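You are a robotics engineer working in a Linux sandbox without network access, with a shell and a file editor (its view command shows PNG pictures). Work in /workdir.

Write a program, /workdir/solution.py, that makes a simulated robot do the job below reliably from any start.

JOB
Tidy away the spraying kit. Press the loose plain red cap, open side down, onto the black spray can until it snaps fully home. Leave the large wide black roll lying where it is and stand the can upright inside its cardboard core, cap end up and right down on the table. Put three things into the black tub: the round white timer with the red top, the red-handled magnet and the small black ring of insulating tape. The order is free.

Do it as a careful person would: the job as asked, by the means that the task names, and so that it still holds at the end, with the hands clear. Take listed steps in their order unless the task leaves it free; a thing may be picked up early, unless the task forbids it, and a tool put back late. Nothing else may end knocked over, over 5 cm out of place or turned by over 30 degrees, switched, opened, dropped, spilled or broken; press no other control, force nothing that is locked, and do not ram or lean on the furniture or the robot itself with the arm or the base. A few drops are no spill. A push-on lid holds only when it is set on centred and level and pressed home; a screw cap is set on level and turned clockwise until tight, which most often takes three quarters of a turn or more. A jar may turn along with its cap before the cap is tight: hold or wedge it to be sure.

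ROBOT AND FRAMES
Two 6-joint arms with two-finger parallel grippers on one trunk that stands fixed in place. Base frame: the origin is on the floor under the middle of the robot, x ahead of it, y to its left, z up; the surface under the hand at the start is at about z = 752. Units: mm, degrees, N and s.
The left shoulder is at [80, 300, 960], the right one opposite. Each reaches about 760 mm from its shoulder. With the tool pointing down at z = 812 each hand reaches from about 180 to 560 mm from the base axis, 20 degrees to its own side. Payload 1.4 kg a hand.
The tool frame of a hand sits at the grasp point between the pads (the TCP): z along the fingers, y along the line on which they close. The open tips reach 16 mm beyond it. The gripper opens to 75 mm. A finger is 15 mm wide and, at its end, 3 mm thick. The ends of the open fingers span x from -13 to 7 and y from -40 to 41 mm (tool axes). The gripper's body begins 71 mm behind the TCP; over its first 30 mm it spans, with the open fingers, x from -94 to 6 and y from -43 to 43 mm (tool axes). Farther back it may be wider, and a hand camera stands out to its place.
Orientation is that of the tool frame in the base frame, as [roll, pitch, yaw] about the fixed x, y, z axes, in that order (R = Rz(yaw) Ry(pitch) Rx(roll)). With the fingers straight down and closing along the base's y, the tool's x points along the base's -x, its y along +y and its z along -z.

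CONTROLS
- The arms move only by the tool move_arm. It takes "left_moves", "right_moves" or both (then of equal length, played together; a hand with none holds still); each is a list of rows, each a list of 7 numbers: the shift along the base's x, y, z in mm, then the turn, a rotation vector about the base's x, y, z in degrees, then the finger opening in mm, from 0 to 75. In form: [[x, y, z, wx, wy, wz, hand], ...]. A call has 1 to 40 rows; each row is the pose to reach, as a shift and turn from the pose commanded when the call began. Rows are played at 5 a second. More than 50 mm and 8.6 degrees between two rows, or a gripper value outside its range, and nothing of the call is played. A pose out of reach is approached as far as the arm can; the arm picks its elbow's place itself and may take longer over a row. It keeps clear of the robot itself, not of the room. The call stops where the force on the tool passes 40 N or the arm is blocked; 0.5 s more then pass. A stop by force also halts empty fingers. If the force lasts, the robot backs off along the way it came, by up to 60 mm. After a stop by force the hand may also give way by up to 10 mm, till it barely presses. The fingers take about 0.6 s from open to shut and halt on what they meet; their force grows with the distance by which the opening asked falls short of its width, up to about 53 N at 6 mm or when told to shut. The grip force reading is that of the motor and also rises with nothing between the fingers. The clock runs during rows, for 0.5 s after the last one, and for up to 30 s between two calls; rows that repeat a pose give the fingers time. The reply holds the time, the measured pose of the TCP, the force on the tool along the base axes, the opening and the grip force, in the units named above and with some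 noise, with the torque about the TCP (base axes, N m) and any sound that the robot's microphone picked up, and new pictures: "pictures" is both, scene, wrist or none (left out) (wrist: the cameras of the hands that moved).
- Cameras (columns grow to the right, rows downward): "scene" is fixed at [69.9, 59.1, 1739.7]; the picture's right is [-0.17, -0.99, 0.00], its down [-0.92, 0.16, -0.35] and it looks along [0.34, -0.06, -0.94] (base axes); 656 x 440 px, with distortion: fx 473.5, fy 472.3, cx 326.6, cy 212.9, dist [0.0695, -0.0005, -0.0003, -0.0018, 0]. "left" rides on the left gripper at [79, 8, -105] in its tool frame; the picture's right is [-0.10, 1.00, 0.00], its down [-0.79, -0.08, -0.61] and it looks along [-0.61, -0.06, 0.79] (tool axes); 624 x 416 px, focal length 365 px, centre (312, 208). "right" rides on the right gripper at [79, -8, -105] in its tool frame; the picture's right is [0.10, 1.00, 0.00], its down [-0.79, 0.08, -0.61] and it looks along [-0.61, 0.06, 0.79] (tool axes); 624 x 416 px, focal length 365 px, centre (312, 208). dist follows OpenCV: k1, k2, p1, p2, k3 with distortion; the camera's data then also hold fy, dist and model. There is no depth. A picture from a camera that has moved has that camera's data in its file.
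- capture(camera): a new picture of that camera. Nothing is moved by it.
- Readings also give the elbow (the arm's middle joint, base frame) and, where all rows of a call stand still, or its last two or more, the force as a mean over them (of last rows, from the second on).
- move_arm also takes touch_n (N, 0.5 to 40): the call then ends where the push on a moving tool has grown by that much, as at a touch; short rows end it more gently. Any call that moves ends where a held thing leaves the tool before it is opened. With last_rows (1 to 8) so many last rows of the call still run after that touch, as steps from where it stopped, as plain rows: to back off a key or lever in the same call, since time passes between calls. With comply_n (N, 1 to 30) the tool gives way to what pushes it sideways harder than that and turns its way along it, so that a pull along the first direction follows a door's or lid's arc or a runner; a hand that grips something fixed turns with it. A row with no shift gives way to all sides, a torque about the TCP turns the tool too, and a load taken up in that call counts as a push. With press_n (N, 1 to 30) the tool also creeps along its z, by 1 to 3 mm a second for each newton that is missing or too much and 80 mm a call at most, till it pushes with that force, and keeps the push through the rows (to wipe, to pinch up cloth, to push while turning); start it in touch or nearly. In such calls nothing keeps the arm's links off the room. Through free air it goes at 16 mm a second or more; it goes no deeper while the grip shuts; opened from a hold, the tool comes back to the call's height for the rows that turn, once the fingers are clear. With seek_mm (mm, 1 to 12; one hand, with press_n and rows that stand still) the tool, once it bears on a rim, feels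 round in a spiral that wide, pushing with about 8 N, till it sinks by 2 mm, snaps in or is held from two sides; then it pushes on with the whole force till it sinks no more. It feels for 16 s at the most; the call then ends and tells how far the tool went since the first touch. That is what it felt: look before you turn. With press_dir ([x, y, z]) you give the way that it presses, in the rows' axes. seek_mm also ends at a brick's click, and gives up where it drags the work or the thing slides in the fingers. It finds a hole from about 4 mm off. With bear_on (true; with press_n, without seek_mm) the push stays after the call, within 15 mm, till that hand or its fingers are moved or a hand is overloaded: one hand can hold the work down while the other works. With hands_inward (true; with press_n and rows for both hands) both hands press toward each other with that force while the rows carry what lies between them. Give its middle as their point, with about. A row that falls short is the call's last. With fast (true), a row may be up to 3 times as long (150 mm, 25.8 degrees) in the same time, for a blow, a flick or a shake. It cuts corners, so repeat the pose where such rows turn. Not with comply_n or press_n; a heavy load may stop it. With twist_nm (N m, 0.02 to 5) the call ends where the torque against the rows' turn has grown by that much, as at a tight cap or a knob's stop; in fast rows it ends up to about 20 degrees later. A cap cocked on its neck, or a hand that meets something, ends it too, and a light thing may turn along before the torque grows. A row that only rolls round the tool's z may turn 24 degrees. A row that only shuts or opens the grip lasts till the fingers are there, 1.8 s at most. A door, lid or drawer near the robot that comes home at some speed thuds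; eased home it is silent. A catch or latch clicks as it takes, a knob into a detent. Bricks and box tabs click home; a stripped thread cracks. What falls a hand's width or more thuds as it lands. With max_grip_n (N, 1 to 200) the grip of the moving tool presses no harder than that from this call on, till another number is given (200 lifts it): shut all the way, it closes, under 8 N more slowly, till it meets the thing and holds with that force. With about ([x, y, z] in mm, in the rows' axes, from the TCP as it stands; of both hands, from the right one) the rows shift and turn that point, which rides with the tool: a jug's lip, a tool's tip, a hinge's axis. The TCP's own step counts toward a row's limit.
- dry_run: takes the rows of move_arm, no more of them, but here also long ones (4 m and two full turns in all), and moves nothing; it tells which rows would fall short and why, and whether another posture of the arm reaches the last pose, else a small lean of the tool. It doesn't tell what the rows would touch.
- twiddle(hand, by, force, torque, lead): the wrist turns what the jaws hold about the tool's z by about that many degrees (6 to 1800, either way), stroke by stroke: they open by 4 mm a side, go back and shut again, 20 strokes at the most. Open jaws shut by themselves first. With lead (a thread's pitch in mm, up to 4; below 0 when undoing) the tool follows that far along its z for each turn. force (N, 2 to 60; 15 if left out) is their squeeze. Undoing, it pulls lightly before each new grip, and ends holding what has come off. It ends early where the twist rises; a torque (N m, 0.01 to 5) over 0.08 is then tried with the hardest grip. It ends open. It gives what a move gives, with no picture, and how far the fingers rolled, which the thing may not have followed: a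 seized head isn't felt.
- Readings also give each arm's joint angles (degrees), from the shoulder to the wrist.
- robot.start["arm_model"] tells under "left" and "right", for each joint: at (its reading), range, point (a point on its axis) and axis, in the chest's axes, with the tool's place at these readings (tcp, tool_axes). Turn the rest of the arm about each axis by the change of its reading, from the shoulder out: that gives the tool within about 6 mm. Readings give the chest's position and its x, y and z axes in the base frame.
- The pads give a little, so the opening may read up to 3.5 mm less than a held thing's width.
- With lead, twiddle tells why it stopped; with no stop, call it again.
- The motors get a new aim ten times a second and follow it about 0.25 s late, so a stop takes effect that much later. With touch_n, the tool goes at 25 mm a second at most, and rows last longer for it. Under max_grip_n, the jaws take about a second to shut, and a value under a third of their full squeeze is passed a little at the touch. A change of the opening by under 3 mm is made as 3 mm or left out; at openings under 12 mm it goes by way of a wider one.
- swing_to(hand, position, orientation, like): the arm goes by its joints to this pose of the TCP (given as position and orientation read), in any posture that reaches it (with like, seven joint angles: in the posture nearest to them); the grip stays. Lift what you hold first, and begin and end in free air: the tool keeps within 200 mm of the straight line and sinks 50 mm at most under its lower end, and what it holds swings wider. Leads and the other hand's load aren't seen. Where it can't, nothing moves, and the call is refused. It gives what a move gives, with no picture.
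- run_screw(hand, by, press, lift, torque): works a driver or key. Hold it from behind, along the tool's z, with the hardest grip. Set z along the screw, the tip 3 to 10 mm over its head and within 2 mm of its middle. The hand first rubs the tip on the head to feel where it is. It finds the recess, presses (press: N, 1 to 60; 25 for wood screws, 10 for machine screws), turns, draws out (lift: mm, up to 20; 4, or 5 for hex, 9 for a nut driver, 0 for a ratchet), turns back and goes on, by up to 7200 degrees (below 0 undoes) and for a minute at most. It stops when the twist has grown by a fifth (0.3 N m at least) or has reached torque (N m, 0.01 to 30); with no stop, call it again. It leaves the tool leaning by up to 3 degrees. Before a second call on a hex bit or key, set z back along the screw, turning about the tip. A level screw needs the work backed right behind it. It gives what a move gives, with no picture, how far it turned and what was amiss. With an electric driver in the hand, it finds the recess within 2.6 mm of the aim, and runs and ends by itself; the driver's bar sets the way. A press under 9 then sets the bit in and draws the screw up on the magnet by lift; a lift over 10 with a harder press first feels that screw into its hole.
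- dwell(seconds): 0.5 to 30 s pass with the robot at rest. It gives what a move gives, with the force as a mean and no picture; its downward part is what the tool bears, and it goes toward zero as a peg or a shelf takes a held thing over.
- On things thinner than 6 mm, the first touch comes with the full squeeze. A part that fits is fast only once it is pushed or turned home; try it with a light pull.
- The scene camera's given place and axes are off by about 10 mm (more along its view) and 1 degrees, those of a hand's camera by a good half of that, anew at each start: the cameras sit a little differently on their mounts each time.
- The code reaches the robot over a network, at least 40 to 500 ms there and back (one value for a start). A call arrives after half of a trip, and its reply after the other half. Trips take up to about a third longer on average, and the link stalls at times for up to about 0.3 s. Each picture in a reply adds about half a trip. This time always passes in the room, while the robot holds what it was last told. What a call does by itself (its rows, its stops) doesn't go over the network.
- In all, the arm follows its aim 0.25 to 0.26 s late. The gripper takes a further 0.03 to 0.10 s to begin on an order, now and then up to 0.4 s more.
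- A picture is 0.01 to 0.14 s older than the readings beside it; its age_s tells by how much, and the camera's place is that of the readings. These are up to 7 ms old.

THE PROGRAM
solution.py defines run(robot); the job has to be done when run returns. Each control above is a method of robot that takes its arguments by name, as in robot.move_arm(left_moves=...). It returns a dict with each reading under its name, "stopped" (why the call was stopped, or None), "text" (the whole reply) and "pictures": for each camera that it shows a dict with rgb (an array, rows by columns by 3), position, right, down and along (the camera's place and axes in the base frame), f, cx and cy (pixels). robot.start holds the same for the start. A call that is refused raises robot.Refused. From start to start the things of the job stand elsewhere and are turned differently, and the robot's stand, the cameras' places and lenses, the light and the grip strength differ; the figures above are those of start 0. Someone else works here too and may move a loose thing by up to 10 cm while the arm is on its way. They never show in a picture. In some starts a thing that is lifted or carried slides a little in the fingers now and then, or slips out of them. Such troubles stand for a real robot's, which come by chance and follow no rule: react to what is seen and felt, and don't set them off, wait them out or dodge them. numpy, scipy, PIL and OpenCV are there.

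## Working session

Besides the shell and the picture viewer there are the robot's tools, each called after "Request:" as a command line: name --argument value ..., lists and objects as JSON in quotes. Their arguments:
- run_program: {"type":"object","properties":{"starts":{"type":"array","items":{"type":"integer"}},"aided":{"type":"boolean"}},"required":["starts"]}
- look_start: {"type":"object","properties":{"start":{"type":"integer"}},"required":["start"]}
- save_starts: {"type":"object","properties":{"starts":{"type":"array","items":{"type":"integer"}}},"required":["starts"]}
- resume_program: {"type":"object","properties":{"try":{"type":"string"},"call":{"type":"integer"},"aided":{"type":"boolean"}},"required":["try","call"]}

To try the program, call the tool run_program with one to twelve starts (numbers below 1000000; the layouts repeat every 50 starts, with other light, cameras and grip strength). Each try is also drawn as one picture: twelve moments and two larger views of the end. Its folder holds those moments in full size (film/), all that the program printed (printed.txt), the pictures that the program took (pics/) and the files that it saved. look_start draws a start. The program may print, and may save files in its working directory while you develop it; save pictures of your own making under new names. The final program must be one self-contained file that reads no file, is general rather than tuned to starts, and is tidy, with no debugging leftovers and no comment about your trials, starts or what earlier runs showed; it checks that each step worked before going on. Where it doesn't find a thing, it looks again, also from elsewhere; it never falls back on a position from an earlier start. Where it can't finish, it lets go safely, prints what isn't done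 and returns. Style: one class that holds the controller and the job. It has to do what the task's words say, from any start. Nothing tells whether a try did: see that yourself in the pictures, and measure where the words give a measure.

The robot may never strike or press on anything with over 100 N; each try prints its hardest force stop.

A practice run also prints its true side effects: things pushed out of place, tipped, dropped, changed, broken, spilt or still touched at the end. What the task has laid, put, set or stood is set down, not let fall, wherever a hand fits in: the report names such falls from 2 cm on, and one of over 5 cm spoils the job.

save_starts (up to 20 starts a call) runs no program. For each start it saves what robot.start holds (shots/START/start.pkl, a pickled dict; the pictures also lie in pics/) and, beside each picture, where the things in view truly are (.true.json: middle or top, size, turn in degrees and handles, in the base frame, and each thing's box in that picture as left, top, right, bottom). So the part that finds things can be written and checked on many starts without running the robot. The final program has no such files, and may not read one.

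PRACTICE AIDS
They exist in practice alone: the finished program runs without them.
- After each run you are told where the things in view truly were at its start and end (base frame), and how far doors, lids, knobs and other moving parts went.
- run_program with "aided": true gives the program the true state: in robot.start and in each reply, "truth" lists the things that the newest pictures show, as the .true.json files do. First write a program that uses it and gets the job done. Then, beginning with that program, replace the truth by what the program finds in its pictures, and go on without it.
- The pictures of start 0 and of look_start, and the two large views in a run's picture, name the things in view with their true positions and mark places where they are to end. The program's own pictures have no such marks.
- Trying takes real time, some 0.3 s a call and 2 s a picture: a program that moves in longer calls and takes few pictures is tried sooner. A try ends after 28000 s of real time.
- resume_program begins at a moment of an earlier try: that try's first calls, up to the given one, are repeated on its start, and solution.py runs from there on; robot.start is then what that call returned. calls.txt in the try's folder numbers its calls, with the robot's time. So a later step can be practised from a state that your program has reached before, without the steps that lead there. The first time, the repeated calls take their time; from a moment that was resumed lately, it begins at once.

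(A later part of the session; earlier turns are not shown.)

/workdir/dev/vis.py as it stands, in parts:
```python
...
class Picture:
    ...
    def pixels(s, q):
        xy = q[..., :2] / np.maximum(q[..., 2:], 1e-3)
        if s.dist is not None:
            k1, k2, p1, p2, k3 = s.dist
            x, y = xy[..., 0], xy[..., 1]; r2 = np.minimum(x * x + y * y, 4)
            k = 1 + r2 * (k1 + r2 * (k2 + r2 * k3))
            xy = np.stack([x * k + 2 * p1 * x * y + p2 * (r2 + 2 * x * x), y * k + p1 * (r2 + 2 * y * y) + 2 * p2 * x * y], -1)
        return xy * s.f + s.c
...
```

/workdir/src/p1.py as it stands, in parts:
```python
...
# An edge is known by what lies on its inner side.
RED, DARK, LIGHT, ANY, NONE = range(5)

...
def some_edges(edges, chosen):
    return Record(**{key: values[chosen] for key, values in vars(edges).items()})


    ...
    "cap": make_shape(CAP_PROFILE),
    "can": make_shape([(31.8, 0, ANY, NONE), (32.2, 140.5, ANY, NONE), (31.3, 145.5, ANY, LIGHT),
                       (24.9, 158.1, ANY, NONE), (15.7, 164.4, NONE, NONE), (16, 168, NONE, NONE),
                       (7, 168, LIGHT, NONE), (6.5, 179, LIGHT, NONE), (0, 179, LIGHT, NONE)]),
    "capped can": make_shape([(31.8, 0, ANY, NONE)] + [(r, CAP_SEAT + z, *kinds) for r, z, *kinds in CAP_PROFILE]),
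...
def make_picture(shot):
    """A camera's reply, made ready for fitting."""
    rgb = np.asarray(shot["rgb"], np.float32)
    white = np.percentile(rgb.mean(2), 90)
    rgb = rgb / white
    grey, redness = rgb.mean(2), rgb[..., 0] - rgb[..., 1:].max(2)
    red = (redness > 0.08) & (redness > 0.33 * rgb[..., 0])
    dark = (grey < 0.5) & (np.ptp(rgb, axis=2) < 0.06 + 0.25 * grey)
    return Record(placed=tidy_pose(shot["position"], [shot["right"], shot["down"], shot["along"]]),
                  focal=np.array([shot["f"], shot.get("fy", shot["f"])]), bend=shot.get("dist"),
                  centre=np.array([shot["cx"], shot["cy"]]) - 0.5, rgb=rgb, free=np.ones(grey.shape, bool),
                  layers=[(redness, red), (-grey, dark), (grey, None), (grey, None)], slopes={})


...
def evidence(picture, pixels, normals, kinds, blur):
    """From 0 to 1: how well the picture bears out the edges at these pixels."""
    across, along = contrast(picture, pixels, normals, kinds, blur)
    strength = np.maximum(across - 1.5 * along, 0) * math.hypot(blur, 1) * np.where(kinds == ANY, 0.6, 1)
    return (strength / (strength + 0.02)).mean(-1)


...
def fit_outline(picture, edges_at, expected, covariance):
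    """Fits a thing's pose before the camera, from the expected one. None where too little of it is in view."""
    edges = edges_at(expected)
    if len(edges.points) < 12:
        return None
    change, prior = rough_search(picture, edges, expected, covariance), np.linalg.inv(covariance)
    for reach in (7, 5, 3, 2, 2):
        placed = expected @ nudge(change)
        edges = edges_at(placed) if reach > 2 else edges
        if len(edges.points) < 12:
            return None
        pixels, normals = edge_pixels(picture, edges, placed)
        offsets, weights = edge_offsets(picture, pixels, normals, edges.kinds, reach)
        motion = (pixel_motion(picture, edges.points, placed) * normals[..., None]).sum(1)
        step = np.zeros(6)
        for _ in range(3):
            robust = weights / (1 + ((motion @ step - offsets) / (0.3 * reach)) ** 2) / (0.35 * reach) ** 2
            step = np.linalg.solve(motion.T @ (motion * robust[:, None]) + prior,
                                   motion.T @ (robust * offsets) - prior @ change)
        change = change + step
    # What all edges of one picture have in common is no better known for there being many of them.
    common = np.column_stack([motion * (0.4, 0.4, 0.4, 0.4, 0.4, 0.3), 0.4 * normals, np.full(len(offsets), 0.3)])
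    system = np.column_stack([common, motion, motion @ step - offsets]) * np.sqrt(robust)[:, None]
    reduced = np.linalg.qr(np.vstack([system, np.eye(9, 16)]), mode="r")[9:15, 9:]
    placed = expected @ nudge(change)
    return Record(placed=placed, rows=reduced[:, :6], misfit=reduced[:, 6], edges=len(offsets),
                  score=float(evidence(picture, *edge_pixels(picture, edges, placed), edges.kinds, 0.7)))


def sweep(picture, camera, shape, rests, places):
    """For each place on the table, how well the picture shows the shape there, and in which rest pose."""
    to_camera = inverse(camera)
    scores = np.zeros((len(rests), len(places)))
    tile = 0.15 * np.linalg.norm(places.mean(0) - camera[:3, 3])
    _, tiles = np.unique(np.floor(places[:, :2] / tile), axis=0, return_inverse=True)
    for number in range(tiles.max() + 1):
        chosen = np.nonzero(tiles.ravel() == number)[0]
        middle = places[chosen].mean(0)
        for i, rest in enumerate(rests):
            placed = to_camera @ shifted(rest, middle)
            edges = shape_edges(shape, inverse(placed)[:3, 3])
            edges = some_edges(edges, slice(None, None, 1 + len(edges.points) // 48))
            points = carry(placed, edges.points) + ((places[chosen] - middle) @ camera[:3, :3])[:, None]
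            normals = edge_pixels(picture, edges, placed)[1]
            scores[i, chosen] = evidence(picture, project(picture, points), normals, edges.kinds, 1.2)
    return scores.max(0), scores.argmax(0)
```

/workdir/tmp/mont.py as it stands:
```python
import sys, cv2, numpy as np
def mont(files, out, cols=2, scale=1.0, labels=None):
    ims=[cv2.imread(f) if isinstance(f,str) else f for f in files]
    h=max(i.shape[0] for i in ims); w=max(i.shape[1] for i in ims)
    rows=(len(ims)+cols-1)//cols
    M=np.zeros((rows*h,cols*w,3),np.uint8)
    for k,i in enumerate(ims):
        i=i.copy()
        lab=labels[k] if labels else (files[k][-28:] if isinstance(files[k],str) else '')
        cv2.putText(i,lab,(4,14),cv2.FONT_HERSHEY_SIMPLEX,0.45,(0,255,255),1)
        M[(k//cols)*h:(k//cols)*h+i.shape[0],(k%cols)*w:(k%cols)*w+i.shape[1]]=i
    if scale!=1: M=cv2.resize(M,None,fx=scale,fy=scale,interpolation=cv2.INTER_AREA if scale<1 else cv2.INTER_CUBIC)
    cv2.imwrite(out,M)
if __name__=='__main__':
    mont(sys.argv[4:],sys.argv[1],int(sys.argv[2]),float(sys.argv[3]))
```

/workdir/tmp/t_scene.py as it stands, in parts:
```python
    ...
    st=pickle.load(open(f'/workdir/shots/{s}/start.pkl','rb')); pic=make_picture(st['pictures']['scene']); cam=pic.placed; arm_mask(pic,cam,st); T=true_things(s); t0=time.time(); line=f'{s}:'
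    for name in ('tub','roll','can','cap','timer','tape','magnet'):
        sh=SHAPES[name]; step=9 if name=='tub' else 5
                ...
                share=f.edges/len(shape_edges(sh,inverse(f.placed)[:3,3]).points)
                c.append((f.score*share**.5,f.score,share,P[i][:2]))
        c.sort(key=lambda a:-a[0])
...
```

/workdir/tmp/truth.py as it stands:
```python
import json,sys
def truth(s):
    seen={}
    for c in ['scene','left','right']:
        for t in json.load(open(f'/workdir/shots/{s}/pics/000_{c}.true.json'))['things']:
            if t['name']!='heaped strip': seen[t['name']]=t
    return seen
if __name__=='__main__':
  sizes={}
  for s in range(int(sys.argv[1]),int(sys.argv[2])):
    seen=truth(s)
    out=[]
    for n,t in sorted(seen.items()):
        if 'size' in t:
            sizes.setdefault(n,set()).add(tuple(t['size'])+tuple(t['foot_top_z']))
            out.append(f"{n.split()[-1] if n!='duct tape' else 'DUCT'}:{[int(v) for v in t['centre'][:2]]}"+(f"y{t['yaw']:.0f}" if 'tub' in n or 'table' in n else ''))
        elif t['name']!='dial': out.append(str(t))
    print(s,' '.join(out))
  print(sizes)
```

View /workdir/tmp/m1.png

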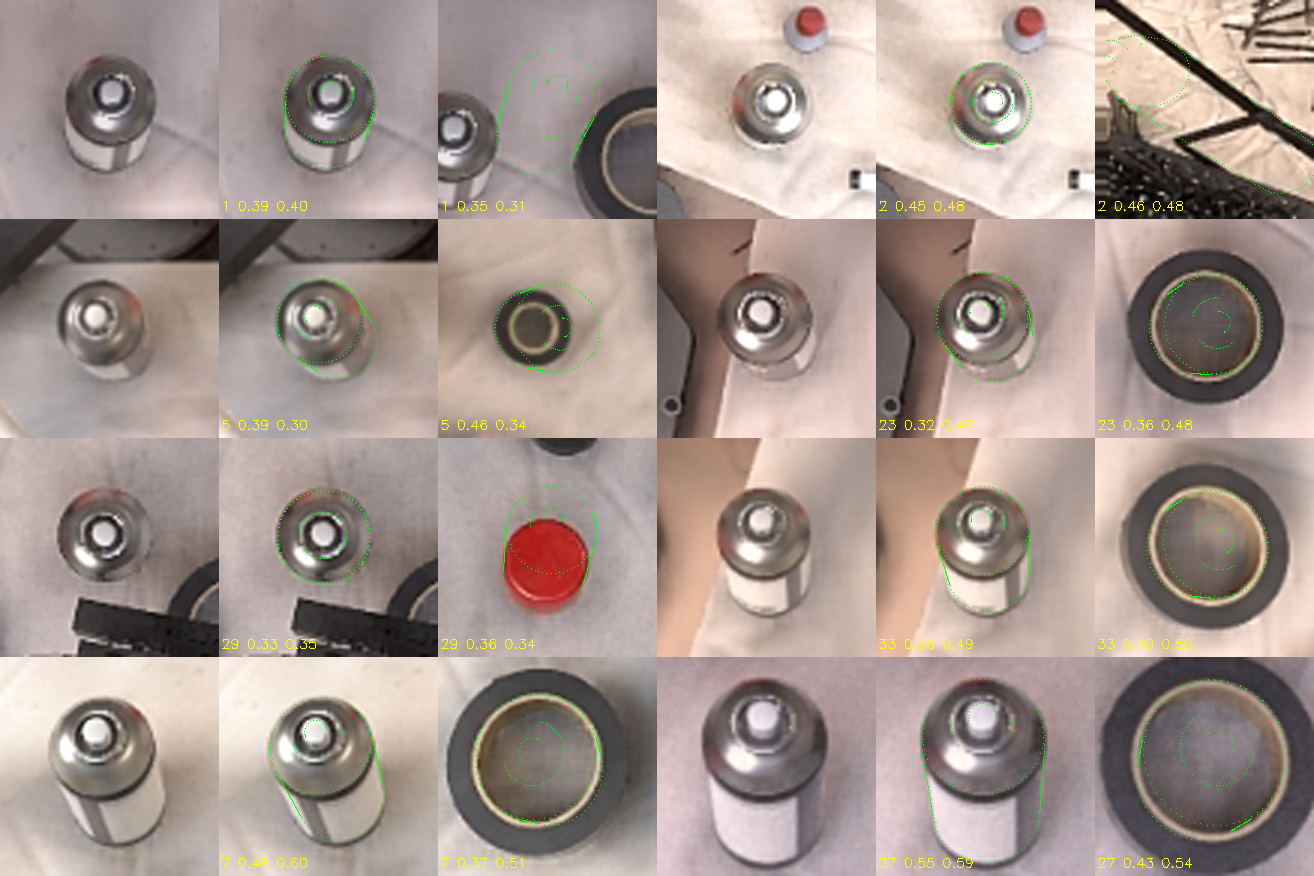

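```bash
cd /workdir; python - <<'EOF'
import re
s=open('src/p1.py').read()
s=s.replace("RED, DARK, LIGHT, ANY, NONE = range(5)","RED, DARK, LIGHT, WHITE, ANY, NONE = range(6)")
s=s.replace("""(24.9, 158.1, ANY, NONE), (15.7, 164.4, NONE, NONE), (16, 168, NONE, NONE),
                       (7, 168, LIGHT, NONE), (6.5, 179, LIGHT, NONE), (0, 179, LIGHT, NONE)]),""","""(24.9, 158.1, ANY, NONE), (15.7, 164.4, NONE, NONE), (15.5, 167, NONE, NONE),
                       (7, 167, WHITE, WHITE), (6.7, 179, WHITE, NONE), (0, 179, WHITE, NONE)]),""")
s=s.replace("(31.3, 145.5, ANY, LIGHT),","(31.3, 145.5, ANY, ANY),")
s=s.replace("layers=[(redness, red), (-grey, dark), (grey, None), (grey, None)]","layers=[(redness, red), (-grey, dark), (grey, None), (grey, grey > 0.65), (grey, None)]")
s=s.replace("""    return (strength / (strength + 0.02)).mean(-1)
""","""    members = (kinds[:, None] == np.unique(kinds)).astype(np.float32)
    counts = members.sum(0)
    means = strength / (strength + 0.02) @ members / counts
    weights = np.minimum(counts, 12)
    return np.exp(np.log(means + 0.1) @ weights / weights.sum()) - 0.1
""")
s=s.replace('''"""From 0 to 1: how well the picture bears out the edges at these pixels."""''','''"""From 0 to 1: how well the picture bears out every kind of edge at these pixels."""''')
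s=s.replace("""            edges = some_edges(edges, slice(None, None, 1 + len(edges.points) // 48))
""","""            strides = 1 + np.bincount(edges.kinds)[edges.kinds] // 36
            edges = some_edges(edges, np.arange(len(strides)) % strides == 0)
""")
s=s.replace("""edges=len(offsets),
""","""edges=len(offsets),
                  swell=float(robust @ (offsets - motion @ step) / (robust.sum() + 1e-6)),
""")
open('src/p1.py','w').write(s)
s=open('tmp/t_scene.py').read()
s=s.replace("c.append((f.score*share**.5,f.score,share,P[i][:2]))","c.append((f.score*share**.5,f.score,share,P[i][:2],f.swell))")
s=s.replace("""{who[0][:3] if who else ''}\"""","""{who[0][:3] if who else ''}"+(f"[{good[0][4]:.2f} {bad[0][4]:.2f}]" if name in('cap','timer') else '')""")
s=s.replace("('tub','roll','can','cap','timer','tape','magnet')","sys.argv[3].split(',')")
open('tmp/t_scene.py','w').write(s)
EOF
export OPENBLAS_NUM_THREADS=1; N=can,cap,timer,tape,magnet,roll; (python tmp/t_scene.py 0 20 $N > tmp/a.txt 2>&1 &  python tmp/t_scene.py 20 40 $N > tmp/b.txt 2>&1; wait); cat tmp/a.txt tmp/b.txt
```

```text
0: can 39/33 cap 84/45[-0.02 -0.12] timer 89/76cap[0.06 0.22] tape 86/37 magnet 0/28cap roll 88/20 3s
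1: can 69/23 cap 87/54tim[-0.18 -0.31] timer 88/78cap[-0.10 0.09] tape 89/38can magnet 45(0.9)/29cap roll 87/24 2s
2: can 80/37 cap 89/50tim[-0.07 -0.27] timer 89/82cap[-0.05 0.13] tape 89/44can magnet 67/32 roll 86/28 3s
3: can 68/25tap cap 87/60tim[-0.01 -0.19] timer 88/90cap[-0.00 0.11] tape 89/34can magnet 42/28tim roll 86/20 2s
4: can 66/29 cap 88/48tim[-0.18 -0.26] timer 88/72cap[-0.07 0.10] tape 86/37 magnet 0/30cap roll 87/20 3s
5: can 56/32tap cap 81/85tim[-0.15 -0.43] timer 88/89cap[-0.16 -0.03] tape 87/47can magnet 44/30tim roll 84/23 3s
6: can 56/32 cap 87/54tim[-0.04 -0.08] timer 88/86cap[-0.00 0.07] tape 87/36can magnet 45(0.4)/29tim roll 82/21tub 2s
7: can 69/31 cap 86/55tim[-0.04 -0.18] timer 89/76cap[-0.01 0.15] tape 90/32 magnet 57/26tim roll 78/23 2s
8: can 72/29 cap 87/59tim[-0.06 -0.22] timer 88/84cap[-0.01 0.14] tape 88/36can magnet 56/28tim roll 68(0.6)/22 3s
9: can 56/29 cap 87/58tim[-0.08 -0.28] timer 89/80cap[-0.05 0.15] tape 85/39can magnet 46(0.6)/29tim roll 79/21 2s
10: can 71/35 cap 88/50tim[-0.08 -0.22] timer 88/79cap[-0.01 0.11] tape 86/37can magnet 59/30cap roll 88/25 3s
11: can 66/29 cap 86/53tim[-0.03 -0.17] timer 87/74cap[-0.03 0.20] tape 47(0.3)/34can magnet 50/26cap roll 91/23 2s
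12: can 49/28 cap 86/44tim[-0.08 -0.22] timer 83/80cap[-0.16 0.10] tape 81/43tim magnet 42/25tim roll 88/20 3s
13: can 64/38 cap 85/81tim[-0.13 -0.13] timer 87/87cap[0.03 0.16] tape 87/42 magnet 0/23tim roll 83/30 2s
14: can 60/38 cap 85/50tim[-0.12 -0.21] timer 88/81cap[-0.06 0.08] tape 72(0.7)/35can magnet 0/27cap roll 87/22 3s
15: can 73/27 cap 87/47tim[-0.06 -0.22] timer 88/77cap[-0.03 0.17] tape 90/33can magnet 60(0.9)/27tim roll 83/20 2s
16: can 65/36 cap 84/42tim[-0.11 -0.18] timer 88/79cap[-0.08 0.11] tape 83/38can magnet 30(0.3)/28cap roll 87/24 3s
17: can 56/30 cap 84/45tim[-0.08 -0.17] timer 88/79cap[-0.06 0.14] tape 84/38can magnet 49(0.6)/29tim roll 87/23tub 3s
18: can 29/34 cap 87/84tim[-0.08 -0.16] timer 88/89cap[0.00 0.26] tape 88/48 magnet 0/26 roll 83/25 3s
19: can 44/28 cap 85/50tim[-0.04 -0.22] timer 87/84cap[-0.04 0.15] tape 87/31can magnet 53/24cap roll 84/21tub 3s
20: can 25/30 cap 86/47tim[-0.14 -0.22] timer 88/88cap[-0.16 0.08] tape 88/44can magnet 49/31tim roll 83/26 3s
21: can 78/35 cap 86/51tim[-0.22 -0.31] timer 83/87cap[-0.19 0.05] tape 87/34can magnet 55/31cap roll 83/27 3s
22: can 58/31 cap 86/48tim[-0.12 -0.24] timer 86/76cap[-0.09 0.11] tape 88/40can magnet 45/28tim roll 84/26 2s
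23: can 66/27 cap 87/49tim[-0.14 -0.25] timer 88/82cap[-0.06 0.11] tape 87/36can magnet 60/27cap roll 87/20 2s
24: can 73/20 cap 88/48tim[-0.07 -0.17] timer 88/76cap[-0.01 0.20] tape 87/45can magnet 62/31 roll 0/18 2s
25: can 57/33tap cap 85/66tim[-0.05 -0.19] timer 88/88cap[-0.05 0.02] tape 87/29rol magnet 50/27tim roll 46(0.6)/24 2s
26: can 70/39 cap 89/58tim[-0.16 -0.32] timer 88/89cap[-0.10 0.11] tape 88/34can magnet 48/33tim roll 84/29tub 3s
27: can 73/25 cap 86/44tim[-0.07 -0.19] timer 88/74cap[-0.14 0.09] tape 76/43can magnet 59/27cap roll 87/20 2s
28: can 49/36 cap 84/82tim[-0.09 -0.13] timer 86/81cap[-0.01 0.11] tape 85/37can magnet 29/33 roll 42/29 2s
29: can 48(0.6)/30 cap 89/59tim[-0.03 -0.28] timer 89/84cap[0.05 0.17] tape 89/44can magnet 0/32tim roll 63(0.6)/21 2s
30: can 76/26tim cap 87/49tim[-0.03 -0.21] timer 89/82cap[-0.01 0.18] tape 90/44can magnet 56/28tim roll 78/24 2s
31: can 62/33 cap 84/52tim[-0.12 -0.22] timer 87/85cap[-0.08 -0.04] tape 81/38can magnet 49/27tim roll 80/19 2s
32: can 67/30 cap 86/60tim[-0.04 -0.19] timer 88/86cap[-0.02 0.05] tape 89/42 magnet 0/27tim roll 90/23 3s
33: can 63/35 cap 86/42[-0.22 -0.16] timer 87/73cap[-0.18 0.02] tape 88/33can magnet 56/24tim roll 88/25 3s
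34: can 38/20 cap 80/85tim[-0.13 -0.25] timer 86/86cap[-0.05 0.01] tape 87/42 magnet 39/29tim roll 80/28 3s
35: can 66/42 cap 85/54[-0.06 -0.10] timer 88/87cap[0.01 0.05] tape 88/39can magnet 0/29tim roll 88/24tub 3s
36: can 62/35 cap 85/48tim[-0.09 -0.22] timer 88/86cap[-0.08 0.08] tape 87/39can magnet 53/29cap roll 82/26 4s
37: can 67/39tim cap 87/41tim[-0.18 -0.19] timer 88/78cap[-0.17 0.08] tape 88/42can magnet 0/29tim roll 87/20can 3s
38: can 41/30 cap 85/52tim[-0.09 -0.22] timer 88/79cap[-0.07 0.16] tape 89/34can magnet 55/28tim roll 70/28 3s
39: can 62/29 cap 86/60tim[-0.10 -0.27] timer 88/87cap[-0.04 0.10] tape 88/37can magnet 52/33tim roll 87/21 3s
```

```bash
cd /workdir/tmp; python t_can.py can 0 18 20 34 38 19; cp m1.png m2.png; python t_can.py magnet 28 34 3 12; python mont.py m1.png 1 1 m2.png m1.png;  python -c "
import cv2; i=cv2.imread('m1.png'); cv2.imwrite('m1.png',i[:219*5])"
```

```text
(no output)
```

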